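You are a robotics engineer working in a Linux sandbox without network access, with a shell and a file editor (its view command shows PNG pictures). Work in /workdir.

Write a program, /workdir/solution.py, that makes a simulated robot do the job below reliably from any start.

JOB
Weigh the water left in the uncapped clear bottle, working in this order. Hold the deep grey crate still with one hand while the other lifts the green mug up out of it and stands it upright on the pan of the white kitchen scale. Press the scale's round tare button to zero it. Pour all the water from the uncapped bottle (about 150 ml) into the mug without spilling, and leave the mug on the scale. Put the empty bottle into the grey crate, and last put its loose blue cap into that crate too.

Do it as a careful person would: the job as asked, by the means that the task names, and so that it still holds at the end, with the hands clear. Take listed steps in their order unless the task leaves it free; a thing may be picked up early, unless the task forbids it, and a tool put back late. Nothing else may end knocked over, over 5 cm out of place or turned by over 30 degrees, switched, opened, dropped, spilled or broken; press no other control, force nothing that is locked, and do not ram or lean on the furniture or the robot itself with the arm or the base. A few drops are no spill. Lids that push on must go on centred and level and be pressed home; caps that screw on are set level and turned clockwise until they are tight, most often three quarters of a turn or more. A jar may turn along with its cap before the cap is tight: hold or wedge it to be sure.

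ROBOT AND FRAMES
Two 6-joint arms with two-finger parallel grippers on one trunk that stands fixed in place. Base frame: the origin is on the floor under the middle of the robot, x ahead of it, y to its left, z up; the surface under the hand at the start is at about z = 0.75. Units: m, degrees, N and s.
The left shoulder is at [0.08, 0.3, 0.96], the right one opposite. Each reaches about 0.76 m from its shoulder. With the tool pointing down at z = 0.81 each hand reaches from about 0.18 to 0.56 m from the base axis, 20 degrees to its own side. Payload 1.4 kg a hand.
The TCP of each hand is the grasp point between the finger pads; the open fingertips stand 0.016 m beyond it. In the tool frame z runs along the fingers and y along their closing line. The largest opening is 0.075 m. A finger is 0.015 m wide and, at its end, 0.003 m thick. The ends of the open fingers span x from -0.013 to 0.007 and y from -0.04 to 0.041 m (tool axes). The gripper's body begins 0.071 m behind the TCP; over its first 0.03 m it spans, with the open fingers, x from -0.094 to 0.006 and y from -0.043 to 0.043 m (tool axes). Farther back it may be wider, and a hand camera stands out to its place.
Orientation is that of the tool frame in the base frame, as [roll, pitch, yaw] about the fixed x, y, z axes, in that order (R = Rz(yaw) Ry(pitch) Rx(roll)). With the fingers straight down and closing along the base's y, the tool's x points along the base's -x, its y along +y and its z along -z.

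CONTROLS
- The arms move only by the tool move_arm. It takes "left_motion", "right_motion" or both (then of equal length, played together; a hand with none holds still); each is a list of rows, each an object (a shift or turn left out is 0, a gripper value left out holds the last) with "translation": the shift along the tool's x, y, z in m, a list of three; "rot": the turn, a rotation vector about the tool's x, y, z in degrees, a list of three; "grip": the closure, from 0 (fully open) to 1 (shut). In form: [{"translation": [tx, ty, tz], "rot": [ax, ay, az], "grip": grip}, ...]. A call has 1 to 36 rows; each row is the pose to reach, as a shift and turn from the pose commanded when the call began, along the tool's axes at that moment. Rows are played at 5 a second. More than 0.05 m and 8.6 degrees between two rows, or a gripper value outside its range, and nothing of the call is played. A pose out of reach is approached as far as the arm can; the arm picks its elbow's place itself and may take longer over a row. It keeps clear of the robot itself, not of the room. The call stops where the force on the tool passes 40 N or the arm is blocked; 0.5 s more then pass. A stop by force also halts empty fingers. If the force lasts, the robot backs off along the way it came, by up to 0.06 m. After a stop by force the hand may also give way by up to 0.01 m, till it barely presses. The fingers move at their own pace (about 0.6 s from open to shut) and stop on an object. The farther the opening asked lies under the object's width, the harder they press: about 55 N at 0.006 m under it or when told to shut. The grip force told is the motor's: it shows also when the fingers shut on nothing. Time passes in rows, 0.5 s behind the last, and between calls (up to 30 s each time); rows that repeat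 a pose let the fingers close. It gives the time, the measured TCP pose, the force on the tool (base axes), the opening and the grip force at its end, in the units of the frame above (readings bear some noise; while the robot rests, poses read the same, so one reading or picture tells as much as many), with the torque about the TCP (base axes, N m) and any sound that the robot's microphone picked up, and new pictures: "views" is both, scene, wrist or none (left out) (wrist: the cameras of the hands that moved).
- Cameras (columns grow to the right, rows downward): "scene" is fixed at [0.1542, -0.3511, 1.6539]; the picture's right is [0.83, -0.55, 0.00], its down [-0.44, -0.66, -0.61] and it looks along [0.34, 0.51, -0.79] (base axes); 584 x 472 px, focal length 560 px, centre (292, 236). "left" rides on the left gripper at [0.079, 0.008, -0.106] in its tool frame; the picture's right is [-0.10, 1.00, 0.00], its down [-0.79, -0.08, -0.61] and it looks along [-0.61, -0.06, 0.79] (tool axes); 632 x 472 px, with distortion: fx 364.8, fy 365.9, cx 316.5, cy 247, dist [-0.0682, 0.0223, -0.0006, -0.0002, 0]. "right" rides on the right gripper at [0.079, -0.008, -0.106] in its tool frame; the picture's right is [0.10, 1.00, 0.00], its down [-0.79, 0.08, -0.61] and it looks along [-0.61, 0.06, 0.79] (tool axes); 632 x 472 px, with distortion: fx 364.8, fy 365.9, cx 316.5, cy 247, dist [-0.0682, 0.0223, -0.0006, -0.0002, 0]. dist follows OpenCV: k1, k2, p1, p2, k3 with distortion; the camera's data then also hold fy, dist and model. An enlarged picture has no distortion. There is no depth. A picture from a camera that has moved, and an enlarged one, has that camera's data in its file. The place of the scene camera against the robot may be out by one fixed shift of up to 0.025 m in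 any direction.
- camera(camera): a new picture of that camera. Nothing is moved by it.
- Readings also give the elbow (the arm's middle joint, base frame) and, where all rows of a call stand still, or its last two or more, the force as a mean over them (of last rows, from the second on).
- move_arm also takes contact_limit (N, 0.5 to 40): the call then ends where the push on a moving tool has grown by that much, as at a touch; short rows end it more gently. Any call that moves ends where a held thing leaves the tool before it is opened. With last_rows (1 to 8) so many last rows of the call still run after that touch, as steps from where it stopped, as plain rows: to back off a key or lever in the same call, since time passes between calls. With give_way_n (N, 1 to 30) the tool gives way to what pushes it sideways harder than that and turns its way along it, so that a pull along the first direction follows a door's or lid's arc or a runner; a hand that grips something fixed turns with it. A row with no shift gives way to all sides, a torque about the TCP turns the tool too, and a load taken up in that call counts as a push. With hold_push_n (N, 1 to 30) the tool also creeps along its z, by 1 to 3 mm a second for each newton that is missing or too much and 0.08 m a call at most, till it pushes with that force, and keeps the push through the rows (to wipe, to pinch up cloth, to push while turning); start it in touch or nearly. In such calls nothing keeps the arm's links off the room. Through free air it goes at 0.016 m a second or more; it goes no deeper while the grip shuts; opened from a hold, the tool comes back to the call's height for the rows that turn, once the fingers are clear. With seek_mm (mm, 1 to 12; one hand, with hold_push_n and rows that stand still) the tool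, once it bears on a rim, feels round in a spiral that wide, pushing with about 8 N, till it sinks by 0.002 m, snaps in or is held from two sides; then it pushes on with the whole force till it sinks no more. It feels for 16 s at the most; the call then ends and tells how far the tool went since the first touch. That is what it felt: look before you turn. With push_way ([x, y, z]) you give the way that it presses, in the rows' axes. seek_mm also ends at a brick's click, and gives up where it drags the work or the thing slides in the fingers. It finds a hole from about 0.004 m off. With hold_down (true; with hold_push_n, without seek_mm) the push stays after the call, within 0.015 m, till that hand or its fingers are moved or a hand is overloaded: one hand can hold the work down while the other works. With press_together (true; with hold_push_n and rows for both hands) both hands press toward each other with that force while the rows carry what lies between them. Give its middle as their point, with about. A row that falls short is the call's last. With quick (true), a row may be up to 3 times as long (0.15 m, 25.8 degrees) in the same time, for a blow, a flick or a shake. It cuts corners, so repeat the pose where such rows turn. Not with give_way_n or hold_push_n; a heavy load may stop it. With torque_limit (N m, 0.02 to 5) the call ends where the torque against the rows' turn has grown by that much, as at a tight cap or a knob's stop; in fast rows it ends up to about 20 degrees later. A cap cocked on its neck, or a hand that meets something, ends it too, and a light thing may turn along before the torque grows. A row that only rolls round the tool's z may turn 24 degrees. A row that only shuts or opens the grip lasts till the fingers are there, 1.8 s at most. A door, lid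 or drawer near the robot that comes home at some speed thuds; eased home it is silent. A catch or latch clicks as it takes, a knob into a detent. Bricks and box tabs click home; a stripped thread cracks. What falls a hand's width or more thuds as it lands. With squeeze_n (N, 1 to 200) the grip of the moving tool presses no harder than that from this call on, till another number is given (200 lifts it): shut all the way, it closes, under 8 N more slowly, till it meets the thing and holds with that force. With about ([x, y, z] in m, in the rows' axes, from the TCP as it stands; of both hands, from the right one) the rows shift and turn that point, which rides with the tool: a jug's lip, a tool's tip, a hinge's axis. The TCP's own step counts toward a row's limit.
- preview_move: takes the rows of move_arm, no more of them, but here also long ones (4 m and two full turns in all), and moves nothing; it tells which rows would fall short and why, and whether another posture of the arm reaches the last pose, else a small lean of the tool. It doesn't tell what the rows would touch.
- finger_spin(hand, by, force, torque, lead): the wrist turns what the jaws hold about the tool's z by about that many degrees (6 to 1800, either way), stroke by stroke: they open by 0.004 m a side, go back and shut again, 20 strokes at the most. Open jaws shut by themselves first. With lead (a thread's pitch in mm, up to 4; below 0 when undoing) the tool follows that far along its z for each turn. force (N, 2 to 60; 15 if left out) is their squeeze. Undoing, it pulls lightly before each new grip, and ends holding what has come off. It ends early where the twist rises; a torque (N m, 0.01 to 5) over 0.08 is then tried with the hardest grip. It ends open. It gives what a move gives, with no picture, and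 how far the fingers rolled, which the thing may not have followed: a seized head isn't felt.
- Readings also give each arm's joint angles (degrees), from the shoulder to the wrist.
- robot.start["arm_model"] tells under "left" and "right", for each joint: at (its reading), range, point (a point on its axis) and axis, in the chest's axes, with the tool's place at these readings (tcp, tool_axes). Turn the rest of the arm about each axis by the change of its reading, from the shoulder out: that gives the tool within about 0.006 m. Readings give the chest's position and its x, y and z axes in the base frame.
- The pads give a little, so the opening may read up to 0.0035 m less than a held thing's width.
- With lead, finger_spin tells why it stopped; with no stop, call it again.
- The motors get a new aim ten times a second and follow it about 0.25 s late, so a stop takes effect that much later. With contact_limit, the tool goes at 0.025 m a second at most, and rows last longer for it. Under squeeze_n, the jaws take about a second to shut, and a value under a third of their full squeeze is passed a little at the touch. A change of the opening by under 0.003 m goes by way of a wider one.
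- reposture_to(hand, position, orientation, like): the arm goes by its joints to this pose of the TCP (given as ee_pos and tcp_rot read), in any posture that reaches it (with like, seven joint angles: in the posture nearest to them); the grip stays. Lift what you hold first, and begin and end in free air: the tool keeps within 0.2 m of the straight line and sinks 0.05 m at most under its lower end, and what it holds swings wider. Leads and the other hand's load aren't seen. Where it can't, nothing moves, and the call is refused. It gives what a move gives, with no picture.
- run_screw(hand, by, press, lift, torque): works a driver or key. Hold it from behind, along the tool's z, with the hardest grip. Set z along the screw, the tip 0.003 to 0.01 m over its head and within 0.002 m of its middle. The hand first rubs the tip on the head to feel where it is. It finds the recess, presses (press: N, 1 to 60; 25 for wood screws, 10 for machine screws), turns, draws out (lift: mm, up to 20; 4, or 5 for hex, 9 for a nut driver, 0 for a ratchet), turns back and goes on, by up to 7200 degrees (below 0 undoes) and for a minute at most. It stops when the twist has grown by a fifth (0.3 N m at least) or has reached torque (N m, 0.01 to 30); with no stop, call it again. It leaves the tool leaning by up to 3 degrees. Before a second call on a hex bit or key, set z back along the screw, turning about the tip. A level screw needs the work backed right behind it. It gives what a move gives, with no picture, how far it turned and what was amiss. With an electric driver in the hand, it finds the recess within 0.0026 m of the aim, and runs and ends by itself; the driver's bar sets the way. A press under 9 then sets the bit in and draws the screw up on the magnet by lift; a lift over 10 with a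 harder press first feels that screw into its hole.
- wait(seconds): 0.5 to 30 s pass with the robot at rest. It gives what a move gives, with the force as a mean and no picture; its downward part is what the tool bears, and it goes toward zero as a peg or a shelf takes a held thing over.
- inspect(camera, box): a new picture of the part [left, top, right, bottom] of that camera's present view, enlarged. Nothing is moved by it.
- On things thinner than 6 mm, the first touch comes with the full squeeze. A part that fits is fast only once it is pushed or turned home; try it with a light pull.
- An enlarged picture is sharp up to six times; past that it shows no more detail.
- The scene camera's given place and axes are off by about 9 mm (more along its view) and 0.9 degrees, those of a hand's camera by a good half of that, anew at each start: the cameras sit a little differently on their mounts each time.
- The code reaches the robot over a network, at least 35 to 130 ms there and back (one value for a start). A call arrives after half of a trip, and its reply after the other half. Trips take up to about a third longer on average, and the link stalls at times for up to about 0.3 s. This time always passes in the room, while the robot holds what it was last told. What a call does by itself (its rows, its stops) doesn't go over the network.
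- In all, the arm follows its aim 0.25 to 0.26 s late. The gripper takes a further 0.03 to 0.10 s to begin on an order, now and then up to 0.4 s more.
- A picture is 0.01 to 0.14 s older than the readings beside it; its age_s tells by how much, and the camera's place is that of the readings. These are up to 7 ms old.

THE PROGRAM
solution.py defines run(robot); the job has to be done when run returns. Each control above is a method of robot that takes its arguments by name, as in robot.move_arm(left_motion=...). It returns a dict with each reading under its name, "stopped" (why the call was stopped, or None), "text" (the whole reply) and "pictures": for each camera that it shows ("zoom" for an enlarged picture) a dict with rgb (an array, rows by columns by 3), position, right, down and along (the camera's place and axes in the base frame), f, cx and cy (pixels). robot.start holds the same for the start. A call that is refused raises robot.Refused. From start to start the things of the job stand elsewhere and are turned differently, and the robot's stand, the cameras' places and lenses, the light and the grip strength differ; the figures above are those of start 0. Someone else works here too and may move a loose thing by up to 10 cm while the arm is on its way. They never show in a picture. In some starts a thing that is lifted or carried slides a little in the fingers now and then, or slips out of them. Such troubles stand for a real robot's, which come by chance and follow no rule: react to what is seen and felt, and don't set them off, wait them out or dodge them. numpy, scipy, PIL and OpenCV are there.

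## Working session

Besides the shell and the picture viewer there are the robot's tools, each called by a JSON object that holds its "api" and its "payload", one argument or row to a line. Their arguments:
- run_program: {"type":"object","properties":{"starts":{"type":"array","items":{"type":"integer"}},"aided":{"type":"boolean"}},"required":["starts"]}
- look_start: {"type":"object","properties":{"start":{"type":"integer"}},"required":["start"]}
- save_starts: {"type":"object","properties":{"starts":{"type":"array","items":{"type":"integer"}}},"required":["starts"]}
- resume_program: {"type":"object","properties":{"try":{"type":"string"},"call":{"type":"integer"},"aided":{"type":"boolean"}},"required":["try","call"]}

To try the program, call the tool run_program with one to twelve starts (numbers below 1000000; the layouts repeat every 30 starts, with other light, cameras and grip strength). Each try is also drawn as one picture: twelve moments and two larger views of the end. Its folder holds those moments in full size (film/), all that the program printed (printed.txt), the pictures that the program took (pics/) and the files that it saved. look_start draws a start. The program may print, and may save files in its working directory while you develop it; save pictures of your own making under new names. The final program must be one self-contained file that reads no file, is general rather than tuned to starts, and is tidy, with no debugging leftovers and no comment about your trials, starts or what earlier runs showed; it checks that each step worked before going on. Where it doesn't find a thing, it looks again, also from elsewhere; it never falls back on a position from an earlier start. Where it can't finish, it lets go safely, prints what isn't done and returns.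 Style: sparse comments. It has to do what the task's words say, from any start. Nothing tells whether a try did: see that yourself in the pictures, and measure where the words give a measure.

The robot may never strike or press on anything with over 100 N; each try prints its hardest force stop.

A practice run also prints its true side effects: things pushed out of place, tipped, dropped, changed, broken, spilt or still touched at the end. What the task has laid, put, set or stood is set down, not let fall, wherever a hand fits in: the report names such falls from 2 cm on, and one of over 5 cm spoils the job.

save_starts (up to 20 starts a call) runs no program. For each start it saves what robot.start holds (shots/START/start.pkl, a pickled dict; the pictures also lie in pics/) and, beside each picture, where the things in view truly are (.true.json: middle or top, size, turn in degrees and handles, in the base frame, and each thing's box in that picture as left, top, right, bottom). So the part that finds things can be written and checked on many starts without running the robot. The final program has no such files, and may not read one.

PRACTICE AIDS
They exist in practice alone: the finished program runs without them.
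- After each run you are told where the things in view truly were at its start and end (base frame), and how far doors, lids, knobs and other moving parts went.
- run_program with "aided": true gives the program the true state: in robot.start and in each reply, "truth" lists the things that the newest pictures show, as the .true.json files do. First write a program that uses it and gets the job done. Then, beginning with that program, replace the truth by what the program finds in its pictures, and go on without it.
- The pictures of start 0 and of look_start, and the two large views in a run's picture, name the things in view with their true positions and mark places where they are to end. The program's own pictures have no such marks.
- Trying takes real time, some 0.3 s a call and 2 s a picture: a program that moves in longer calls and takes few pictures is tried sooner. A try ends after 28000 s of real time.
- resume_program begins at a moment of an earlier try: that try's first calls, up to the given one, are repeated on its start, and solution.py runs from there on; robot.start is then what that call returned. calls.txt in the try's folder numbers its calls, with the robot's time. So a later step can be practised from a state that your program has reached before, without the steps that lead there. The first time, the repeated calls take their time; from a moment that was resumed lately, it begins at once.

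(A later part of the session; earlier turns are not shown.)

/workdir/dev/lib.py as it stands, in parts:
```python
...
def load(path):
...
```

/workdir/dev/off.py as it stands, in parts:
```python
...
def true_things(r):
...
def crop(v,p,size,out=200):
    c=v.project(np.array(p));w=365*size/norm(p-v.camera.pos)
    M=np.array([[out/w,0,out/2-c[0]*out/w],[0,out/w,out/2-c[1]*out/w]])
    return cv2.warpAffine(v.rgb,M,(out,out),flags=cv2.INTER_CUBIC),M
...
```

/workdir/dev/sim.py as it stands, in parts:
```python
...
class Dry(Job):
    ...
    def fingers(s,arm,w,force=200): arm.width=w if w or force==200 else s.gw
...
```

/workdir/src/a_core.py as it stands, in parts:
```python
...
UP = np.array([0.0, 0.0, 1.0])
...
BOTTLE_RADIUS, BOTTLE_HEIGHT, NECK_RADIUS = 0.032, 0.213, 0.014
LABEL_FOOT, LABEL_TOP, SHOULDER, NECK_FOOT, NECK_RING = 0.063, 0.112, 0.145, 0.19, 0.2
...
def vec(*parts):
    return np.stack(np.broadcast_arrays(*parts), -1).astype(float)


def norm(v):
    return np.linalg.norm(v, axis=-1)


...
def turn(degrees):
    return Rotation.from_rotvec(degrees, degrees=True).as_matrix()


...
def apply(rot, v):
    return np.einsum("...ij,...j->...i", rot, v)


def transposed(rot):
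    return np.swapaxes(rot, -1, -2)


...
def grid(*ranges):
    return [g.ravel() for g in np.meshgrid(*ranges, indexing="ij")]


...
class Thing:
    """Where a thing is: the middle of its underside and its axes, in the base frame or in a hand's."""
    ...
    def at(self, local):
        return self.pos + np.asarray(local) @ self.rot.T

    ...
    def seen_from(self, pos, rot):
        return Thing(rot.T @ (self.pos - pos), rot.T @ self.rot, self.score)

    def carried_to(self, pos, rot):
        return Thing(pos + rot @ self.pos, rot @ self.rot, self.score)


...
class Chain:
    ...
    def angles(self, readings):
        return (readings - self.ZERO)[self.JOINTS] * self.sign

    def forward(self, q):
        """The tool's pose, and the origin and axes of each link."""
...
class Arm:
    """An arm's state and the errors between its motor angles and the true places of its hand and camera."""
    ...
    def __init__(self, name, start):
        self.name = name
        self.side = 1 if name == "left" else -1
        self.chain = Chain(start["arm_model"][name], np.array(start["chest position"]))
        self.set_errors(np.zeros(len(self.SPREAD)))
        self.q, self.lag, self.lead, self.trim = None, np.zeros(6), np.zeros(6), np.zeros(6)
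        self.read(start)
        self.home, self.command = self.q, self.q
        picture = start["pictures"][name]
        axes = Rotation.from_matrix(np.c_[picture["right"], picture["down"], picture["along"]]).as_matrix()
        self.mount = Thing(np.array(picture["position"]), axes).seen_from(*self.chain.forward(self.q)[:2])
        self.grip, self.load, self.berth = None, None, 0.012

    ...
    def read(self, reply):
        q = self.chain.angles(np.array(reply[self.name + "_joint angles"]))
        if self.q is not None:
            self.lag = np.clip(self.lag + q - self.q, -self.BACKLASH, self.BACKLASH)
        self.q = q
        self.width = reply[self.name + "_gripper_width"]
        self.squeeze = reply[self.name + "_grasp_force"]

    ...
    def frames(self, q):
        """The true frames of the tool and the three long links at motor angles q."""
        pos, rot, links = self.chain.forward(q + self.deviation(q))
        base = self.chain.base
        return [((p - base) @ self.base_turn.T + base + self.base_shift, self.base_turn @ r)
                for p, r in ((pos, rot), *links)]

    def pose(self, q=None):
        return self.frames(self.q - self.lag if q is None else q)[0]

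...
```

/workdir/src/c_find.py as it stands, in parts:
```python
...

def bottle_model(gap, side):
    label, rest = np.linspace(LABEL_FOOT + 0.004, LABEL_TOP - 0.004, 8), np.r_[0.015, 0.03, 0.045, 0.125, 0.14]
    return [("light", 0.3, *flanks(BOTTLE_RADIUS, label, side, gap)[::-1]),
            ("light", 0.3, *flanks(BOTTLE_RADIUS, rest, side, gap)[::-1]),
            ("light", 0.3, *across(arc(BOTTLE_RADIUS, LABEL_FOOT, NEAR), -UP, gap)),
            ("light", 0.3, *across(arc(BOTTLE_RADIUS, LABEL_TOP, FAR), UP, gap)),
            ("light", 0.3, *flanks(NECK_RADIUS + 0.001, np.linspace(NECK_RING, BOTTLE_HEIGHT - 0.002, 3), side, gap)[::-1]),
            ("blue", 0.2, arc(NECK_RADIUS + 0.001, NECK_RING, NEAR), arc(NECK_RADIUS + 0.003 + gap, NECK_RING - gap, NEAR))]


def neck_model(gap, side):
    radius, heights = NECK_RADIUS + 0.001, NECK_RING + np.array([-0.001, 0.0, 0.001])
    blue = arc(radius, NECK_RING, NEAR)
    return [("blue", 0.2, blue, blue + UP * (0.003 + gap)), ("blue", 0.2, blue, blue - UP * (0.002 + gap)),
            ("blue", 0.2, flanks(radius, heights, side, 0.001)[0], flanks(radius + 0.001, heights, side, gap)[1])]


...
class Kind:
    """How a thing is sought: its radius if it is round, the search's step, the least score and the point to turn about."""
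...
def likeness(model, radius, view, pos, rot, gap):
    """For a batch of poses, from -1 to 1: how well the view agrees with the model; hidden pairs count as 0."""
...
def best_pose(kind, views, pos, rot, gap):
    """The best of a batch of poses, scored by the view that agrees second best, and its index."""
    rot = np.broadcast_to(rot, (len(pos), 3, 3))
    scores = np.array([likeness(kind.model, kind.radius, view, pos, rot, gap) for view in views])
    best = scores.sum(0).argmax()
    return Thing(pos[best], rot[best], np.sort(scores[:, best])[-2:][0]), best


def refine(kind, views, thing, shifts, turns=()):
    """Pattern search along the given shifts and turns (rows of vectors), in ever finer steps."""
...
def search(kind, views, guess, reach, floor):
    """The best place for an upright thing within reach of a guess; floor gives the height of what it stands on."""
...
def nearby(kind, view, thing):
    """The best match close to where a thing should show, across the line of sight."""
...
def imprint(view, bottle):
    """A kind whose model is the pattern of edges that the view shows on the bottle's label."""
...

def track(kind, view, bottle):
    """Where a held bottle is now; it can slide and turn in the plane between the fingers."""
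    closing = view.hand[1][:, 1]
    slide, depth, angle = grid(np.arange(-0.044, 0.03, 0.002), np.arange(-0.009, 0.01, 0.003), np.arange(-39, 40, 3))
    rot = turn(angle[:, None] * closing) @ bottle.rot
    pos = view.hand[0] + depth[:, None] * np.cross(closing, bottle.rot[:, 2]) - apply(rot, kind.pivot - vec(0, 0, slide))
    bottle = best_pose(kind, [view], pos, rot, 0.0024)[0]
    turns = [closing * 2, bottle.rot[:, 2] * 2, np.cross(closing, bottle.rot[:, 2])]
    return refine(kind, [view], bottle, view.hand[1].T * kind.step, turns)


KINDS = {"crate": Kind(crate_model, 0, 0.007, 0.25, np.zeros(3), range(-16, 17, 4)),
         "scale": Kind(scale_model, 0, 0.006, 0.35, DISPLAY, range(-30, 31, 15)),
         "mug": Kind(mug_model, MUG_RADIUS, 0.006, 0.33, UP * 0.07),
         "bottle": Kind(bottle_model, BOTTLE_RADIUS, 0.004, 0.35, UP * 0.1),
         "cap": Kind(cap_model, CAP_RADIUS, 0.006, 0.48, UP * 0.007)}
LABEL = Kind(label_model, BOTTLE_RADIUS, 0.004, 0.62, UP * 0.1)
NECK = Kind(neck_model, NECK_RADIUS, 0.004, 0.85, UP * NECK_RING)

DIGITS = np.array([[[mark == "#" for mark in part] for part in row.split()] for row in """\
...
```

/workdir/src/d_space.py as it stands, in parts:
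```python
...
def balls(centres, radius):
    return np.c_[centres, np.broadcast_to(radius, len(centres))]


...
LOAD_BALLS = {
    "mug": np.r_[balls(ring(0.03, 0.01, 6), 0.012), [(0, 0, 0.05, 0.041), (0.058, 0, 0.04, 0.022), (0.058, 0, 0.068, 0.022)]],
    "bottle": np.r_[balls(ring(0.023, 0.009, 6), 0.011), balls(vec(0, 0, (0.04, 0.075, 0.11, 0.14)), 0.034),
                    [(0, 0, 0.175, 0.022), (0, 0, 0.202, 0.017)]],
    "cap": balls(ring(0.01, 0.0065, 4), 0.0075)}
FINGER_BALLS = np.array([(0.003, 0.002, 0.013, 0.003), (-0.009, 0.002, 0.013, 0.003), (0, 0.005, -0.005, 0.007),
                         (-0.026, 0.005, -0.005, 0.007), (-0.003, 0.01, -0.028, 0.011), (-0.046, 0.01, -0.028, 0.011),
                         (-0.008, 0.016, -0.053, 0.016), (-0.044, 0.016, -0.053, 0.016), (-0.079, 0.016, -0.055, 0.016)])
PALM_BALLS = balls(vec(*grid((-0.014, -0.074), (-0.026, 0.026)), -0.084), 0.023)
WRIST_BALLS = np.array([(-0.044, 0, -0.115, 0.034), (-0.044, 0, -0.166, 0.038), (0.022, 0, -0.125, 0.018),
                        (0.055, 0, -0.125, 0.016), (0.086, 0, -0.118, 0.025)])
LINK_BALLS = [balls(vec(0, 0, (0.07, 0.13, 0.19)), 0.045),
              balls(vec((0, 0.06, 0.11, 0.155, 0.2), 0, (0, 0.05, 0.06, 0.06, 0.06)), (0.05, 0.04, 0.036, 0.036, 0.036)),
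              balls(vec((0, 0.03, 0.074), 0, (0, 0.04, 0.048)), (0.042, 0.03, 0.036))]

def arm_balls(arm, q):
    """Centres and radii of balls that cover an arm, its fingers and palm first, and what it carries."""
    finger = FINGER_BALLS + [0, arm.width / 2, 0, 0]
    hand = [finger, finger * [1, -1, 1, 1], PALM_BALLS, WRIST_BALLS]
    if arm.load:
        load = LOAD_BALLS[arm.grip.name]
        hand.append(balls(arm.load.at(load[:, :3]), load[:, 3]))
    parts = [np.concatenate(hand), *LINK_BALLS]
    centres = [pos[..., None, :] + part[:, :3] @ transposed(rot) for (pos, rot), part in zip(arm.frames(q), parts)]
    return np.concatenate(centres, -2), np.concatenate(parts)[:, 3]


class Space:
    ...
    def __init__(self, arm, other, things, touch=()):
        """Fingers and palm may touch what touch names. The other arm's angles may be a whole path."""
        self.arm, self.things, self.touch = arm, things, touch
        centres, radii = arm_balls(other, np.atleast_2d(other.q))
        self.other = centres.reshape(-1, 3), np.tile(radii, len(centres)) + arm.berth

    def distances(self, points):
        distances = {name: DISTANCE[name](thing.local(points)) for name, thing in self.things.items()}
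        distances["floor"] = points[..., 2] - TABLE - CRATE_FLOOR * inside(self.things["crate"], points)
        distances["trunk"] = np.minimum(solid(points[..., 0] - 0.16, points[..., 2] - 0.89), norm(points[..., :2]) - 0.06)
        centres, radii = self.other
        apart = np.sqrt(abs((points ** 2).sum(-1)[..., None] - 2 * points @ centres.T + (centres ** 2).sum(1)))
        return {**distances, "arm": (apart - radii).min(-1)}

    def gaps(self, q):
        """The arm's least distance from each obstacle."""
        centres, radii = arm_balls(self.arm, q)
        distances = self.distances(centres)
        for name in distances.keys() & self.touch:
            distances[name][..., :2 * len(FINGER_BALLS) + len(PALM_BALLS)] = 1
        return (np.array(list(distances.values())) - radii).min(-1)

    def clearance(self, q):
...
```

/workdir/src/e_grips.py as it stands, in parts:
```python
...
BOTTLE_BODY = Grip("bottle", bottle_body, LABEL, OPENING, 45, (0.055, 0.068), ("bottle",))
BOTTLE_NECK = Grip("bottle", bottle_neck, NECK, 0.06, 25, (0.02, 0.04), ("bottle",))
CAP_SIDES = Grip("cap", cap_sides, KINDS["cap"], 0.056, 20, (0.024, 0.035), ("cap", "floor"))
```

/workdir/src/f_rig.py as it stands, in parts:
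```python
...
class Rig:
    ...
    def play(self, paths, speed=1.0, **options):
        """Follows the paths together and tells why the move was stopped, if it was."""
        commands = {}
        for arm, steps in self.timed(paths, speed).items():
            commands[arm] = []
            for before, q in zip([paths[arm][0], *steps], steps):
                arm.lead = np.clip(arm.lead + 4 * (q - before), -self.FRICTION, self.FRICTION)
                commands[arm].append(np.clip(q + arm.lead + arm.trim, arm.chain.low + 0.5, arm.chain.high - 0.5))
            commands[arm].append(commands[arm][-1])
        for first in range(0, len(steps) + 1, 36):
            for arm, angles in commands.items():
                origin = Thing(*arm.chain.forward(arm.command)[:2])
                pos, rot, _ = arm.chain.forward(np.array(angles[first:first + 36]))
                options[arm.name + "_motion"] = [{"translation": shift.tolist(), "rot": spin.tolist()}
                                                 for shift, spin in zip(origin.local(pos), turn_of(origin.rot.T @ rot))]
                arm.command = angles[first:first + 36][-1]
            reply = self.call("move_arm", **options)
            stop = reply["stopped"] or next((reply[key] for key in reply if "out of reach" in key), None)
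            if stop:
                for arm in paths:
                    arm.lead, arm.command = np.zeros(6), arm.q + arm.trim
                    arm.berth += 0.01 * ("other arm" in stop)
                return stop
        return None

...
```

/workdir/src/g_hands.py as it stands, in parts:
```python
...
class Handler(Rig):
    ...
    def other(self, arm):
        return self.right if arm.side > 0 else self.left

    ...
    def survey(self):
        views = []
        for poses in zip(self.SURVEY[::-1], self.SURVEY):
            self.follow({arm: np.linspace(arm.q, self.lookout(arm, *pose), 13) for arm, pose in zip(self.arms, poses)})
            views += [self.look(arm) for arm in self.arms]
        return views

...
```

```bash
cd /workdir && grep -E "check_load|take|confirm|read_d|STOP|FAIL" runs/012_start38/trace.txt | cut -c1-120 | sed -n 8,50p; cat dev/t17.py
```

```text
67 confirm bottle True s0.59 err[2, 0, 0]
70 confirm scale True s0.60 err[1, 3, 1]
85 read_display [None, 0]
88 confirm bottle True s0.60 err[1, 0, 1]
92 take w60.0 f37.6
95 check_load bottle w60.0 s0.97 lean2 true2 err[1, 0, -1]
97 confirm mug True s0.43 err[1, -2, 2]
99 confirm mug True s0.48 err[1, -2, 3]
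100 check_load bottle w60.0 s0.78 lean39 true40 err[2, 0, -1]
102 check_load bottle w60.0 s0.66 lean58 true59 err[2, -3, 1]
104 check_load bottle w60.0 s0.61 lean79 true76 err[3, -1, -1]
109 check_load bottle w60.0 s0.67 lean82 true83 err[2, -1, 0]
111 check_load bottle w60.0 s0.85 lean91 true94 err[1, -1, 1]
113 check_load bottle w59.4 s0.63 lean107 true103 err[0, -6, 4]
115 check_load bottle w59.1 s0.64 lean106 true101 err[0, -6, 3]
117 check_load bottle w59.1 s0.66 lean114 true106 err[2, -6, 8]
120 check_load bottle w59.1 s0.63 lean114 true117 err[2, 0, 2]
124 check_load bottle w58.7 s0.69 lean1 true3 err[1, 2, 1]
133 confirm bottle False s0.00 err[2, 6, 0]
138 FAILURE in work the try to pour the water into the mug did not work
177 confirm bottle True s0.72 err[1, 1, 0]
179 take w59.5 f39.6
182 check_load bottle w59.1 s0.93 lean2 true1 err[1, 0, 1]
184 confirm mug True s0.43 err[-2, -2, 1]
186 confirm mug True s0.48 err[-1, -3, 2]
187 check_load bottle w59.1 s0.96 lean38 true39 err[1, 2, 2]
189 check_load bottle w59.1 s0.83 lean61 true61 err[1, 1, 1]
191 check_load bottle w58.8 s0.70 lean81 true76 err[0, -3, 2]
196 check_load bottle w58.8 s0.79 lean82 true82 err[1, 2, 0]
198 check_load bottle w58.8 s0.82 lean93 true93 err[-1, 0, 2]
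200 check_load bottle w58.8 s0.85 lean99 true99 err[-1, 0, 2]
202 check_load bottle w58.8 s0.85 lean105 true105 err[-1, 1, 1]
204 check_load bottle w58.8 s0.86 lean111 true111 err[-1, 0, 1]
207 check_load bottle w58.8 s0.86 lean124 true124 err[-2, 1, 2]
211 check_load bottle w58.8 s0.89 lean1 true2 err[0, 0, 1]
222 confirm bottle True s0.74 err[2, 1, 0]
225 read_display [155]
228 confirm bottle True s0.98 err[1, 0, 1]
232 take w24.9 f21.5
234 check_load bottle w24.8 s0.98 lean1 true0 err[1, -1, 0]
236 check_load bottle w24.6 s0.98 lean0 true0 err[1, 1, -1]
245 confirm bottle True s1.00 err[2, 5, 1]
248 confirm cap True s0.93 err[4, 0, 2]
from dev.off import *
from dev.t15 import true_bottle
def imprint(view,bottle):
    """A model of the label's strongest edges as the view shows them."""
    height,angle=grid(np.arange(LABEL_FOOT-0.002,LABEL_TOP+0.003,0.001),bearing(bottle.local(view.camera.pos))+np.arange(-60,61,2))
    points=arc(BOTTLE_RADIUS,height,angle);ways=np.array([arc(1,0,angle+90),np.broadcast_to(UP,points.shape)])
    def sample(p): return view.sample('warm',view.camera.local(bottle.at(p)))
    slope=sample(points+ways*.001)-sample(points-ways*.001)
    strength=np.nan_to_num(np.hypot(*slope))
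    way=unit((slope[...,None]*ways).sum(0))
    return points,way,strength
def imprint2(view,bottle,n=12):
    height,angle=grid(np.arange(LABEL_FOOT-0.002,LABEL_TOP+0.003,0.0005),bearing(bottle.local(view.camera.pos))+np.arange(-60,60,1.5))
    points=arc(BOTTLE_RADIUS,height,angle);ways=np.array([arc(1,0,angle+90),np.broadcast_to(UP,points.shape)])
    def sample(p): return view.sample('light',view.camera.local(bottle.at(p)))
    slope=np.nan_to_num(sample(points+ways*.0007)-sample(points-ways*.0007))
    way=unit((slope[...,None]*ways).sum(0));strength=np.hypot(*slope).reshape(-1,80)
    peak=((strength==cv2.dilate(strength,np.ones((5,5))))&(strength>.2)).ravel()
    return Kind(lambda gap,side:[('light',.2,*across(points[peak],way[peak],gap))],0,0,0,0),peak.sum()
def track(kind,view,bottle):
    pos,rot=view.hand;pivot=bottle.local(pos)
    axis=bottle.rot[:,2];deep=np.cross(rot[:,1],axis)
    slide,depth,angle=grid(np.arange(-.044,.02,.002),np.arange(-.009,.01,.003),np.arange(-39,40,3))
    axes=turn(angle[:,None]*rot[:,1])@bottle.rot
    places=pos+depth[:,None]*deep-apply(axes,pivot-slide[:,None]*UP)
    th,_=best_pose(kind,[view],places,axes,.0012)
    return refine2(kind,view,th,rot)
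def refine2(kind,view,thing,rot):
    shifts=rot.T*.002;turns=np.array([rot[:,1]*2,thing.rot[:,2]*2,rot[:,2]*1]);pivot=thing.local(view.hand[0])
    moves=np.array(list(product((0,-1,1),repeat=6)))
    for size in (1,.5,.25):
        for _ in range(8):
            r=turn(size*moves[:,3:]@turns)@thing.rot
            p=thing.at(pivot)+size*moves[:,:3]@shifts-r@pivot
            thing,b=best_pose(kind,[view],p,r,.0008)
            if b==0: break
    return thing
def truepose(v):
    r=[x[2] for x in L[:v.i+1] if 'right_joint angles' in x[2]][-1]
    c,ax,a,tilt=true_bottle({**r,'truth':v.reply['truth']},v.arm)
    return c,ax,a,tilt
if __name__=='__main__':
  for run in sys.argv[1:]:
    L,arms,V=survey(run);V={v.i:v for v in V};a=arms[1]
    tr=[l.split() for l in open(run+'/trace.txt')]
    ids=[int(l[0]) for l in tr if l[1:3]==['check_load','bottle'] and l[3][:2] in('w5','w6')]
    h=max(int(l[0]) for l in tr if l[1:3]==['confirm','bottle'] and int(l[0])<ids[0]);g=[int(l[0]) for l in tr if l[1]=='take' and h<int(l[0])][0]
    T=nearby(LABEL,V[h],true_things(V[h].reply)['bottle'])
    held=T.seen_from(*a.pose(a.chain.angles(np.array(L[g][2]['right_joint angles']))))
    for ref,th in((V[h],T),(V[ids[0]],held.carried_to(*V[ids[0]].hand))):
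      kind,n=imprint2(ref,th);print(run,ref.i,n)
      for i in ids:
        v=V[i];t0=time.time();f=track(kind,v,held.carried_to(*v.hand));t=[t for t in v.reply['truth'] if t['name']=='water bottle'][0]
        print('   ',i,'true',t['tilt'],'fit %.1f'%f.lean,np.round((f.at(UP*.1065)-t['centre'])*1000),'s%.2f'%f.score,'%.1fs'%(time.time()-t0))
```

```bash
cd /workdir && for r in runs/012_start*; do echo $r; grep "check_load bottle" $r/trace.txt | head -11 | awk '{gsub("lean","",$6);gsub("true","",$7); printf "%s/%d ", substr($5,2), $6-$7}'; echo; done; grep -h -B6 "held thing" runs/012_start6/trace.txt | cut -c1-150; python - <<'E'
from dev.off import *
for run in ('runs/012_start6','runs/012_start3','runs/011_start6','runs/011_start3'):
    L=load(run)
    for i,(n,k,r) in enumerate(L):
        if r.get('stopped') and 'held' in r['stopped']: print(run,i,r['t'],r['stopped'][:60],r['left_ee_pos'],r['right_ee_pos'],'before',L[i-1][2]['t'],L[i-1][2]['left_ee_pos'],L[i-2][2]['t'],L[i-3][2]['t'],[v for kk,v in r.items() if 'sound' in kk or 'heard' in kk])
E
```

```text
runs/012_start17
0.95/0 0.89/1 0.86/3 0.78/0 0.76/0 0.74/-9 0.88/-2 0.87/-2 0.87/-3 0.84/0 0.89/0 
runs/012_start3
0.97/0 0.97/0 0.90/0 0.83/0 0.84/1 0.91/-3 0.89/-1 0.92/1 0.93/0 0.76/1 0.78/1 
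runs/012_start30
0.98/0 0.93/0 0.86/0 0.66/3 0.69/4 0.73/2 0.90/0 0.91/1 0.88/-2 0.82/6 0.93/3 
runs/012_start38
0.97/0 0.78/-1 0.66/-1 0.61/3 0.67/-1 0.85/-3 0.63/4 0.64/5 0.66/8 0.63/-3 0.69/-2 
runs/012_start39

runs/012_start41
0.94/0 0.87/-1 0.84/0 0.72/0 0.75/-1 0.76/0 0.86/-3 0.84/-3 0.83/-3 0.89/-2 0.92/1 
runs/012_start42
0.79/-1 0.84/-3 0.83/-1 0.82/-1 0.83/-2 0.80/2 0.80/-1 0.78/-2 0.81/-2 0.84/1 0.85/2 
runs/012_start46
0.98/-1 0.91/-1 0.87/0 0.76/-2 0.79/0 0.86/0 0.86/0 0.85/0 0.84/-1 0.80/-6 0.93/-1 
runs/012_start48
0.98/0 0.84/-1 0.76/-3 0.66/-1 0.73/-3 0.86/-3 0.87/0 0.87/1 0.84/0 0.81/0 0.81/3 
runs/012_start6
0.97/-1 0.95/-1 0.80/-1 0.66/6 0.66/-5 0.79/-6 0.84/0 0.84/-2 0.84/-2 0.76/-3 0.87/-3 
35 choose right crate_rim h0 t77 [-116, -144, 165]
37 confirm crate True s0.47
42 take w10.3 f26.0
43 choose left mug_rim h-30 t35 [18, 30, 83]
45 confirm mug True s0.60 err[0, -3, 0]
50 take w6.9 f47.2
51 play STOP stopped in row 13 (left hand): the held thing left the tool; the commanded pose is now the measured one
51 FAILURE in pick a move was stopped: stopped in row 13 (left hand): the held thing left the tool; the commanded pose is now the measured one
runs/012_start6 51 106.3 stopped in row 13 (left hand): the held thing left the tool; [0.4994, 0.1805, 0.957] [0.4049, 0.0305, 0.9053] before 103.2 [0.4989, 0.1802, 0.8404] 100.7 99.5 []Traceback (most recent call last):
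  File "<stdin>", line 5, in <module>
KeyError: 't'
```

```bash
cd /workdir && cat > dev/t29.py <<'E'
from dev.off import *
def cases(run):
    L,arms,V=survey(run);V={v.i:v for v in V};a=arms[1]
    tr=[l.split() for l in open(run+'/trace.txt')]
    ids=[int(l[0]) for l in tr if l[1:3]==['check_load','bottle'] and l[3][:2] in('w5','w6')][:11]
    if not ids: return
    h=max(int(l[0]) for l in tr if l[1:3]==['confirm','bottle'] and int(l[0])<ids[0]);g=[int(l[0]) for l in tr if l[1]=='take' and h<int(l[0])][0]
    T=nearby(LABEL,V[h],true_things(V[h].reply)['bottle'])
    held=T.seen_from(*a.pose(a.chain.angles(np.array(L[g-1][2]['right_joint angles']))))
    return V[g+1],held,[V[i] for i in ids]
def err(f,v):
    t=[t for t in v.reply['truth'] if t['name']=='water bottle'][0]
    return f.lean-t['tilt'],norm(f.at(UP*.1065)-t['centre'])*1000
if __name__=='__main__':
  for run in sys.argv[1:]:
    c=cases(run)
    if not c: continue
    ref,held,views=c;kind=imprint(ref,held.carried_to(*ref.hand));print(run)
    o1=o2=''
    for v in views:
        b=held.carried_to(*v.hand);s0=best_pose(kind,[v],b.pos[None],b.rot,.0015)[0].score
        f=track(kind,v,b)
        o1+='%.2f/%3.0f/%d  '%(s0,*err(b,v));o2+='%.2f/%3.0f/%d  '%(f.score,*err(f,v))
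    print(' fixed',o1);print(' track',o2)
E
time python -m dev.t29 runs/012_start{17,30,38,42,48,6}
```

```text
runs/012_start17
 fixed 0.95/ -0/1  0.92/ -0/2  0.88/  0/2  0.77/  0/2  0.78/  0/1  0.84/ -1/1  0.87/ -0/1  0.86/ -1/2  0.87/ -0/1  0.82/ -0/1  0.86/  0/2  
 track 0.97/ -0/1  0.93/ -2/1  0.88/ -2/1  0.80/  1/2  0.79/ -2/1  0.87/ -1/1  0.92/ -1/2  0.90/ -0/2  0.91/ -0/1  0.86/ -1/2  0.90/ -0/1  
runs/012_start30
 fixed 0.97/  0/1  0.95/ -0/1  0.86/  0/1  0.67/ -1/1  0.66/ -1/1  0.70/ -0/0  0.88/ -1/1  0.85/  0/1  0.86/ -0/1  0.87/ -0/1  0.92/  0/0  
 track 0.98/ -0/1  0.94/  4/3  0.88/  1/2  0.72/  4/2  0.70/  4/3  0.74/  4/2  0.90/  1/2  0.89/  3/2  0.89/  2/2  0.88/  1/2  0.94/ -2/0  
runs/012_start38
 fixed 0.98/  0/2  0.83/ -0/2  0.67/  0/3  0.64/ -0/4  0.73/  1/3  0.89/  0/3  -0.05/ -1/3  -0.01/ -1/2  -0.06/ -1/3  -0.06/ -1/3  -0.07/ -0/1  
 track 0.98/  0/2  0.84/ -1/2  0.72/ -3/3  0.67/  2/5  0.74/ -2/2  0.91/  2/4  0.73/  3/8  0.66/  8/10  0.71/  5/9  0.61/  8/11  0.79/  3/3  
runs/012_start42
 fixed 0.03/ -1/31  0.07/  5/33  0.04/  5/32  0.08/  5/32  0.05/  5/32  0.07/  5/32  0.06/  5/31  0.05/  5/32  0.04/  5/31  0.01/  5/31  0.10/  5/34  
 track 0.83/  0/1  0.85/  1/1  0.82/ -1/2  0.82/ -1/2  0.80/ -5/4  0.82/ -0/1  0.82/  0/2  0.78/ -2/1  0.80/ -3/1  0.86/ -4/2  0.86/  4/3  
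runs/012_start48
 fixed 0.97/  0/1  0.83/ -0/3  0.77/ -0/2  0.68/  0/2  0.81/ -0/2  0.89/ -0/3  0.92/  0/3  0.90/ -0/2  0.88/  0/2  0.79/ -0/2  0.33/ -0/2  
 track 0.98/ -0/1  0.84/ -1/2  0.79/ -3/1  0.72/  0/3  0.83/  2/3  0.92/  1/4  0.93/  1/3  0.91/  0/3  0.88/  1/2  0.81/  0/3  0.84/  1/2  
runs/012_start6
 fixed 0.98/ -1/0  0.97/ -0/1  0.54/  1/1  0.51/  1/2  0.39/  2/1  0.50/  2/2  0.50/  2/2  0.51/  1/1  0.52/  1/2  0.45/  1/1  0.53/  2/1  
 track 0.98/ -1/1  0.98/ -0/0  0.79/  4/2  0.77/  2/2  0.69/ -4/2  0.83/ -4/2  0.84/ -4/2  0.85/ -4/2  0.86/ -4/2  0.75/ -1/0  0.86/ -3/2  
real	0m21.401s
user	0m32.798s
sys	0m1.114s
```

```bash
cd /workdir && python - <<'E'
import re
p='src/c_find.py';s=open(p).read()
a=s.index('def track(');b=s.index('KINDS = {')
s=s[:a]+'''def track(kind, view, bottle):
    """Where a held bottle is now: it can slide and spin and, if that fits clearly better, swing between the fingers."""
    closing, axis = view.hand[1][:, 1], bottle.rot[:, 2]
    slide, depth, angle = grid(np.arange(-0.044, 0.03, 0.002), np.arange(-0.009, 0.01, 0.003), np.arange(-39, 40, 3))
    fits = []
    for turns in (np.array([axis]), np.array([closing, axis])):
        rot = turn(angle[:, None] * turns[0]) @ bottle.rot
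        pos = view.hand[0] + depth[:, None] * np.cross(closing, axis) - apply(rot, kind.pivot - vec(0, 0, slide))
        found = best_pose(kind, [view], pos, rot, 0.0024)[0]
        fits.append(refine(kind, [view], found, view.hand[1].T * kind.step, 2 * turns))
    return fits[int(fits[1].score > fits[0].score + 0.08)]


'''+s[b:]
open(p,'w').write(s)
E
cat > dev/t30.py <<'E'
from dev.t29 import *
for run in sys.argv[1:]:
    try: c=cases(run)
    except Exception as e: print(run,'skip',e);continue
    if not c: continue
    ref,held,views=c;kind=imprint(ref,held.carried_to(*ref.hand));o=''
    for v in views:
        f=track(kind,v,held.carried_to(*v.hand));held=f.seen_from(*v.hand)
        o+='%.2f/%2.0f/%d '%(f.score,*err(f,v))
    print(run[5:],o)
E
time python -m dev.t30 runs/012_start{17,3,30,38,41,42,46,48,6}
```

```text
012_start17 0.96/-0/1 0.92/-0/2 0.89/ 0/2 0.78/ 0/2 0.79/ 0/2 0.85/-1/1 0.92/-0/1 0.90/-1/2 0.90/-0/1 0.85/-0/1 0.90/ 0/2 
012_start3 0.97/-0/0 0.96/ 0/4 0.91/-0/3 0.87/ 0/2 0.85/ 0/2 0.92/-0/3 0.91/-0/2 0.92/-0/3 0.93/-1/3 0.73/-3/5 0.75/ 4/4 
012_start30 0.98/ 0/1 0.96/-0/1 0.87/ 0/1 0.69/-1/2 0.66/-1/1 0.71/-0/1 0.89/-1/1 0.86/ 0/1 0.86/-0/1 0.87/-0/1 0.92/ 0/0 
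012_start38 0.98/ 0/2 0.84/-0/2 0.73/ 0/4 0.67/-0/3 0.74/ 1/3 0.89/ 0/4 0.68/-1/4 0.67/-1/3 0.67/-1/4 0.67/-1/3 0.75/-0/2 
012_start41 0.97/-0/1 0.87/-1/1 0.86/-0/3 0.66/-0/3 0.74/-1/3 0.83/-0/2 0.91/-1/2 0.88/-1/1 0.89/-1/1 0.86/-1/2 0.90/-1/0 
012_start42 0.76/-1/1 0.73/ 5/3 0.78/-1/2 0.80/-1/2 0.79/-1/2 0.78/-1/2 0.78/-1/1 0.75/-1/1 0.77/-1/1 0.85/-1/1 0.83/ 1/2 
012_start46 0.98/-1/1 0.93/-0/1 0.87/-0/2 0.78/ 0/1 0.81/-0/0 0.90/ 0/1 0.91/ 0/1 0.88/ 0/2 0.85/-0/1 0.88/ 0/2 0.95/-0/1 
012_start48 0.97/ 0/1 0.84/-0/3 0.79/-0/2 0.70/ 0/3 0.81/-0/2 0.89/-0/3 0.92/ 0/3 0.90/-0/2 0.88/ 0/2 0.80/-0/3 0.85/-0/2 
012_start6 0.98/-1/1 0.98/-0/1 0.84/ 1/1 0.78/ 1/2 0.68/ 2/1 0.81/ 2/1 0.83/ 2/2 0.84/ 1/1 0.84/ 1/1 0.73/ 1/2 0.88/ 2/1 
real	0m17.956s
user	0m24.728s
sys	0m0.475s
```

```bash
cd /workdir && cat > dev/t31.py <<'E'
from dev.off import *
L,arms,V=survey('runs/012_start3')
T=true_things([v for v in V if v.i>200][3].reply)
tb=Thing(vec(.387,.147,.762),np.eye(3))
S=[v for v in V if 197<v.i<=228];F=[v for v in V if 228<v.i<=237];print(len(S),len(F))
for nm,k in(('bottle',KINDS['bottle']),('label',LABEL),('neck',NECK)):
    for vs in (S,F,F[:2]):
        t=time.time();f=search(k,vs,Thing(tb.pos+[.03,.04,0],tb.rot),.13,lambda p:.762)
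        print(nm,len(vs),((f.pos-tb.pos)*1000).round(),round(f.score,2),'at true',np.sort([likeness(k.model,k.radius,v,tb.pos[None],tb.rot[None],.0015)[0] for v in vs])[-4:].round(2),round(time.time()-t))
cv2.imwrite('pics/m.png',np.hstack([crop(v,tb.at(UP*.11),.3,300)[0] for v in F])[...,::-1])
E
python -m dev.t31
```

```text
20 4
bottle 20 [2. 1. 0.] 0.29 at true [0.13 0.16 0.19 0.27] 0
bottle 4 [117.  -3.   0.] 0.2 at true [-0.1  -0.08 -0.08  0.01] 0
bottle 2 [116.  -4.   0.] 0.24 at true [-0.1   0.01] 0
label 20 [ 0. -0.  0.] 0.4 at true [0.25 0.32 0.44 0.54] 0
label 4 [0. 0. 0.] 0.34 at true [0.28 0.3  0.32 0.39] 0
label 2 [-0.  1.  0.] 0.4 at true [0.3  0.39] 0
neck 20 [ 1. -0.  0.] 0.9 at true [0.75 0.84 0.86 0.93] 0
neck 4 [ 1. -0.  0.] 0.88 at true [0.64 0.67 0.71 0.91] 0
neck 2 [0. 1. 0.] 0.94 at true [0.67 0.91] 0
```

View /workdir/pics/m.png

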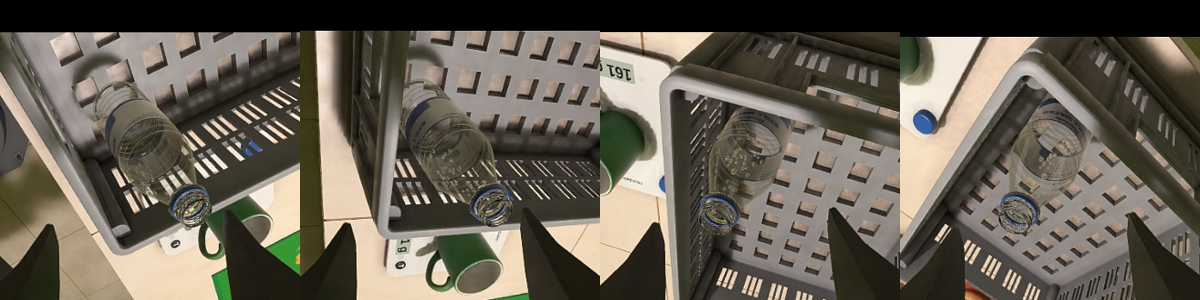

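```bash
cd /workdir && cat > dev/t32.py <<'E'
from dev.off import *
for run in sys.argv[1:]:
    L,arms,V=survey(run);S=V[:20];T={}
    for v in S: T.update(true_things(v.reply))
    tb=T['bottle'];o=''
    for k in (KINDS['bottle'],NECK):
        f=search(k,S,Thing(tb.pos+[.03,.04,0],np.eye(3)),.13,lambda p:.75)
        junk=max(search(k,S,Thing(tb.pos+d,np.eye(3)),.09,lambda p:.75).score for d in ([.12,0,0],[.12,.18,0],[0,.12,0],[0,-.12,0],[-.12,0,0],[0.05,.4,0]))
        o+=f' | err{norm(f.pos-tb.pos)*1000:.0f} s{f.score:.2f} junk{junk:.2f}'
    print(run[5:],o)
E
python -m dev.t32 runs/012_start* runs/011_start{1,2,5,8,10}
```

```text
012_start17  | err2 s0.66 junk0.26 | err1 s0.83 junk0.39
012_start3  | err1 s0.67 junk0.68 | err1 s0.95 junk0.34
012_start30  | err0 s0.70 junk0.22 | err1 s0.96 junk0.27
012_start38  | err2 s0.55 junk0.32 | err1 s0.91 junk0.24
012_start39  | err1 s0.68 junk0.25 | err0 s0.84 junk0.31
012_start41  | err1 s0.59 junk0.24 | err1 s0.87 junk0.28
012_start42  | err1 s0.70 junk0.68 | err1 s0.92 junk0.27
012_start46  | err1 s0.70 junk0.68 | err1 s0.87 junk0.38
012_start48  | err2 s0.59 junk0.25 | err3 s0.92 junk0.28
012_start6  | err1 s0.67 junk0.29 | err0 s0.91 junk0.56
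011_start1  | err2 s0.72 junk0.72 | err0 s0.97 junk0.36
011_start2  | err1 s0.73 junk0.20 | err1 s0.96 junk0.43
011_start5  | err0 s0.69 junk0.25 | err1 s0.96 junk0.66
011_start8  | err1 s0.59 junk0.19 | err1 s0.92 junk0.26
011_start10  | err1 s0.71 junk0.71 | err1 s0.93 junk0.32
```

```bash
cd /workdir && cat > dev/t33.py <<'E'
from dev.off import *
ims=[]
for run in sys.argv[1:]:
    L,arms,V=survey(run);T={}
    for v in V[:20]: T.update(true_things(v.reply))
    V={v.i:v for v in V};tr=[l.split() for l in open(run+'/trace.txt')]
    ids=[int(l[0]) for l in tr if l[1:3]==['check_load','mug']][:2];o=''
    for i in ids:
        f=nearby(KINDS['scale'],V[i],T['scale']);j=max(nearby(KINDS['scale'],V[i],Thing(T['scale'].pos+d,T['scale'].rot)).score for d in ([.04,0,0],[0,.04,0],[-.04,0,0],[0,-.04,0],[.05,.05,0]))
        o+=f' | {f.score:.2f} e{norm(f.pos-T["scale"].pos)*1000:.0f} junk{j:.2f}'
    ims.append(cv2.resize(V[ids[1]].rgb,None,fx=.4,fy=.4));print(run[5:],o)
cv2.imwrite('pics/m.png',np.vstack([np.hstack(ims[i:i+5]) for i in (0,5)])[...,::-1])
E
python -m dev.t33 runs/012_start*
```

```text
012_start17  | 0.05 e10 junk0.03 | 0.05 e4 junk0.07
012_start3  | 0.05 e11 junk0.19 | 0.07 e2 junk0.10
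012_start30  | 0.05 e5 junk0.21 | 0.08 e1 junk0.07
012_start38  | 0.19 e9 junk0.25 | 0.07 e3 junk0.10
012_start39  | 0.03 e10 junk0.18 | 0.06 e1 junk0.06
012_start41  | 0.06 e18 junk0.11 | 0.06 e10 junk0.12
012_start42  | 0.04 e2 junk0.25 | 0.07 e12 junk0.09
012_start46  | 0.05 e6 junk0.23 | 0.07 e2 junk0.07
012_start48  | 0.05 e6 junk0.13 | 0.03 e10 junk0.04
012_start6  | 0.05 e6 junk0.05 | 0.08 e2 junk0.07
```

View /workdir/pics/m.png

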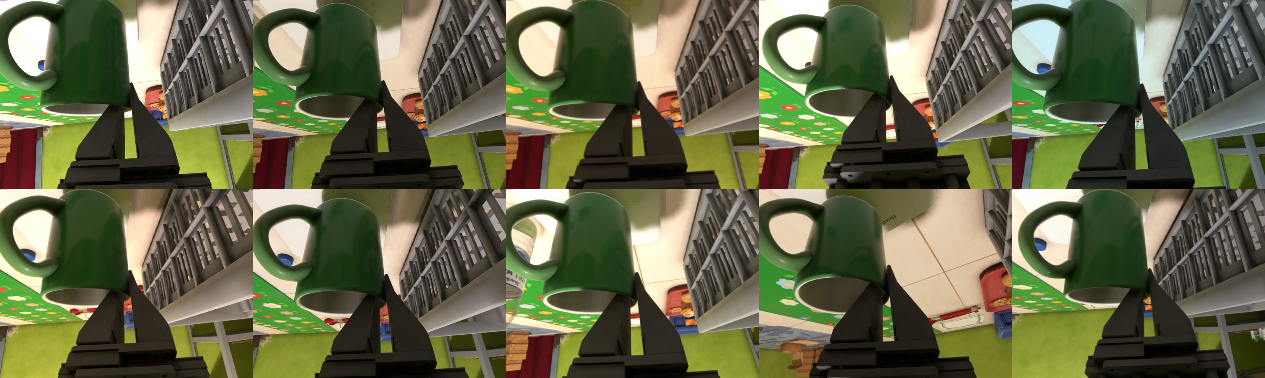

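```bash
cd /workdir && python - <<'E'
def sub(p,a,b,n=1):
    s=open(p).read();assert s.count(a)==n,(p,a,s.count(a));open(p,'w').write(s.replace(a,b))
p='src/c_find.py';s=open(p).read()
a=s.index('def bottle_model');b=s.index('def neck_model');open(p,'w').write(s[:a]+s[b:])
sub(p,'Kind(bottle_model, BOTTLE_RADIUS, 0.004, 0.35, UP * 0.1)','Kind(neck_model, BOTTLE_RADIUS, 0.004, 0.72, UP * NECK_RING)')
sub(p,'NECK = Kind(neck_model, NECK_RADIUS, 0.004, 0.85, UP * NECK_RING)\n','')
sub('src/e_grips.py','bottle_neck, NECK,','bottle_neck, KINDS["bottle"],')
sub('src/a_core.py','None, None, 0.012','None, None, 0.0')
p='src/d_space.py'
sub(p,'''def arm_balls(arm, q):
    """Centres and radii of balls that cover an arm, its fingers and palm first, and what it carries."""
    finger = FINGER_BALLS + [0, arm.width / 2, 0, 0]
    hand = [finger, finger * [1, -1, 1, 1], PALM_BALLS, WRIST_BALLS]
    if arm.load:
        load = LOAD_BALLS[arm.grip.name]
        hand.append(balls(arm.load.at(load[:, :3]), load[:, 3]))
    parts = [np.concatenate(hand), *LINK_BALLS]
    centres = [pos[..., None, :] + part[:, :3] @ transposed(rot) for (pos, rot), part in zip(arm.frames(q), parts)]
    return np.concatenate(centres, -2), np.concatenate(parts)[:, 3]
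''','''def placed(frames, parts):
    centres = [pos[..., None, :] + part[:, :3] @ transposed(rot) for (pos, rot), part in zip(frames, parts)]
    return np.concatenate(centres, -2), np.concatenate(parts)[:, 3]


def arm_balls(arm, q):
    """Centres and radii of balls that cover an arm, its fingers and palm first, and what it carries."""
    finger = FINGER_BALLS + [0, arm.width / 2, 0, 0]
    hand = [finger, finger * [1, -1, 1, 1], PALM_BALLS, WRIST_BALLS]
    if arm.load:
        load = LOAD_BALLS[arm.grip.name]
        hand.append(balls(arm.load.at(load[:, :3]), load[:, 3]))
    return placed(arm.frames(q), [np.concatenate(hand), *LINK_BALLS])


def guard_balls(arm, q):
    """The room that the robot itself keeps free round an arm, going by its motor angles."""
    pos, rot, links = arm.chain.forward(q)
    hand = np.r_[FINGER_BALLS[1::2], WRIST_BALLS]
    return placed([(pos, rot), *links], [hand, *[link + [0, 0, 0, 0.014] for link in LINK_BALLS]])


def to_balls(points, centres, radii):
    squares = (points ** 2).sum(-1)[..., None] - 2 * points @ centres.reshape(-1, 3).T + (centres ** 2).sum(-1).ravel()
    return (np.sqrt(abs(squares)) - np.broadcast_to(radii, centres.shape[:-1]).ravel()).min(-1)
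''')
sub(p,'''        centres, radii = arm_balls(other, np.atleast_2d(other.q))
        self.other = centres.reshape(-1, 3), np.tile(radii, len(centres)) + arm.berth
''','''        self.other, self.guard = arm_balls(other, other.q), guard_balls(other, other.q)
''')
sub(p,'''        centres, radii = self.other
        apart = np.sqrt(abs((points ** 2).sum(-1)[..., None] - 2 * points @ centres.T + (centres ** 2).sum(1)))
        return {**distances, "arm": (apart - radii).min(-1)}
''','''        return {**distances, "arm": to_balls(points, *self.other) - 0.008}
''')
sub(p,'''        return (np.array(list(distances.values())) - radii).min(-1)
''','''        gaps = (np.array(list(distances.values())) - radii).min(-1)
        centres, radii = guard_balls(self.arm, q)
        return np.r_[gaps, [(to_balls(centres, *self.guard) - radii).min(-1) - self.arm.berth]]
''')
sub('src/f_rig.py','arm.berth += 0.01 * ("other arm" in stop)','arm.berth = max(arm.berth, 0.01 * ("other arm" in stop))')
E
cat > dev/t34.py <<'E'
from dev.off import *
data=pickle.load(open('dev/prevdata.pkl','rb'));s=load('runs/013_start0')[0][2]
A=[Arm(h,s) for h in('left','right')];QL,QR,Y=map(np.array,zip(*data))
(c1,r1),(c2,r2)=guard_balls(A[0],QL),guard_balls(A[1],QR)
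g=(norm(c1[:,:,None]-c2[:,None])-r1[:,None]-r2).min((1,2))*1000
print('hit',np.percentile(g[Y==1],[0,10,50,90,97,100]).round(),'ok',np.percentile(g[Y==0],[0,1,5]).round())
E
python -m dev.t34; (python -m dev.sim stand_mug 1 0 1 2 3 4 5 6 7 8 9 > /tmp/a.txt & python -m dev.sim stand_mug 1 10 11 12 13 14 15 16 17 18 19 > /tmp/b.txt; wait; cat /tmp/a.txt /tmp/b.txt)
```

```text
hit [-38. -21.  -9.  11.  40.  51.] ok [-37. -20.  -8.]
0 [0.5107 0.2816] 7s rows199 r:crate_rim h0 t77 m1.0 | l:mug_rim h-30 t35 m1.0 | put [0.48 0.01] h10 t35 arm35
1 [0.5104 0.279 ] 7s rows203 r:crate_rim h0 t77 m1.0 | l:mug_rim h-30 t35 m1.0 | put [ 0.48 -0.01] h-0 t35 arm36
2 [0.5141 0.2749] 4s rows199 r:crate_rim h0 t73 m1.0 | l:mug_rim h-30 t30 m1.0 | put [0.48 0.01] h10 t30 arm32
3 [0.5087 0.2297] 5s rows200 r:crate_rim h0 t73 m1.0 | l:mug_rim h-30 t35 m1.0 | put [ 0.48 -0.04] h10 t35 arm32
4 [0.5124 0.2754] 6s rows199 r:crate_rim h1 t73 m1.0 | l:mug_rim h-30 t30 m1.0 | put [0.48 0.01] h10 t30 arm29
5 [0.4691 0.2826] 6s rows205 r:crate_rim h90 t77 m1.0 | l:mug_rim h-40 t25 m1.0 | put [ 0.46 -0.03] h-40 t25 crate31
6 [0.51   0.1806] 9s rows206 r:crate_rim h0 t77 m1.0 | l:mug_rim h-40 t35 m1.0 | put [ 0.48 -0.09] h10 t35 arm25
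7 [0.5065 0.2273] 8s rows203 r:crate_rim h0 t77 m1.0 | l:mug_rim h-30 t35 m1.0 | put [ 0.47 -0.06] h-0 t35 arm38
8 [0.4644 0.2295] 6s rows202 r:crate_rim h89 t77 m1.0 | l:mug_rim h-40 t30 m1.0 | put [ 0.47 -0.08] h-40 t30 crate24
9 [0.5078 0.1785] 7s rows205 r:crate_rim h0 t77 m1.0 | l:mug_rim h-30 t35 m1.0 | put [ 0.47 -0.09] h10 t35 arm33
10 [0.5601 0.2827] 4s rows205 r:crate_rim h0 t77 m1.0 | l:mug_rim h-40 t35 m1.0 | put [0.53 0.01] h10 t35 arm32
11 [0.51   0.2321] 7s rows202 r:crate_rim h0 t77 m1.0 | l:mug_rim h-30 t35 m1.0 | put [ 0.48 -0.04] h10 t35 arm33
12 [0.4637 0.1738] 6s rows203 r:crate_rim h0 t77 m1.0 | l:mug_rim h-30 t35 m1.0 | put [ 0.43 -0.11] h-0 t35 arm36
13 [0.5114 0.278 ] 4s rows199 r:crate_rim h0 t73 m1.0 | l:mug_rim h-30 t30 m1.0 | put [0.47 0.01] h10 t30 arm29
14 [0.5071 0.2781] 10s rows203 r:crate_rim h0 t77 m1.0 | l:mug_rim h-30 t40 m1.0 | put [0.48 0.01] h10 t40 arm22
15 [0.5088 0.2313] 8s rows200 r:crate_rim h0 t77 m1.0 | l:mug_rim h-30 t30 m1.0 | put [ 0.48 -0.04] h10 t30 arm30
16 [0.4622 0.1807] 7s rows203 r:crate_rim h0 t77 m1.0 | l:mug_rim h-40 t30 m1.0 | put [ 0.42 -0.09] h10 t30 arm34
17 [0.5591 0.1777] 5s rows202 r:crate_rim h90 t60 m1.0 | l:mug_rim h-30 t40 m1.0 | EARLY | put [ 0.53 -0.11] h-20 t40 crate34
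18 [0.4653 0.231 ] 5s rows199 r:crate_rim h89 t73 m1.0 | l:mug_rim h-30 t25 m1.0 | put [ 0.47 -0.06] h-30 t25 crate25
19 [0.5093 0.2324] 6s rows203 r:crate_rim h0 t73 m1.0 | l:mug_rim h-40 t35 m1.0 | put [ 0.48 -0.04] h10 t35 arm34
```

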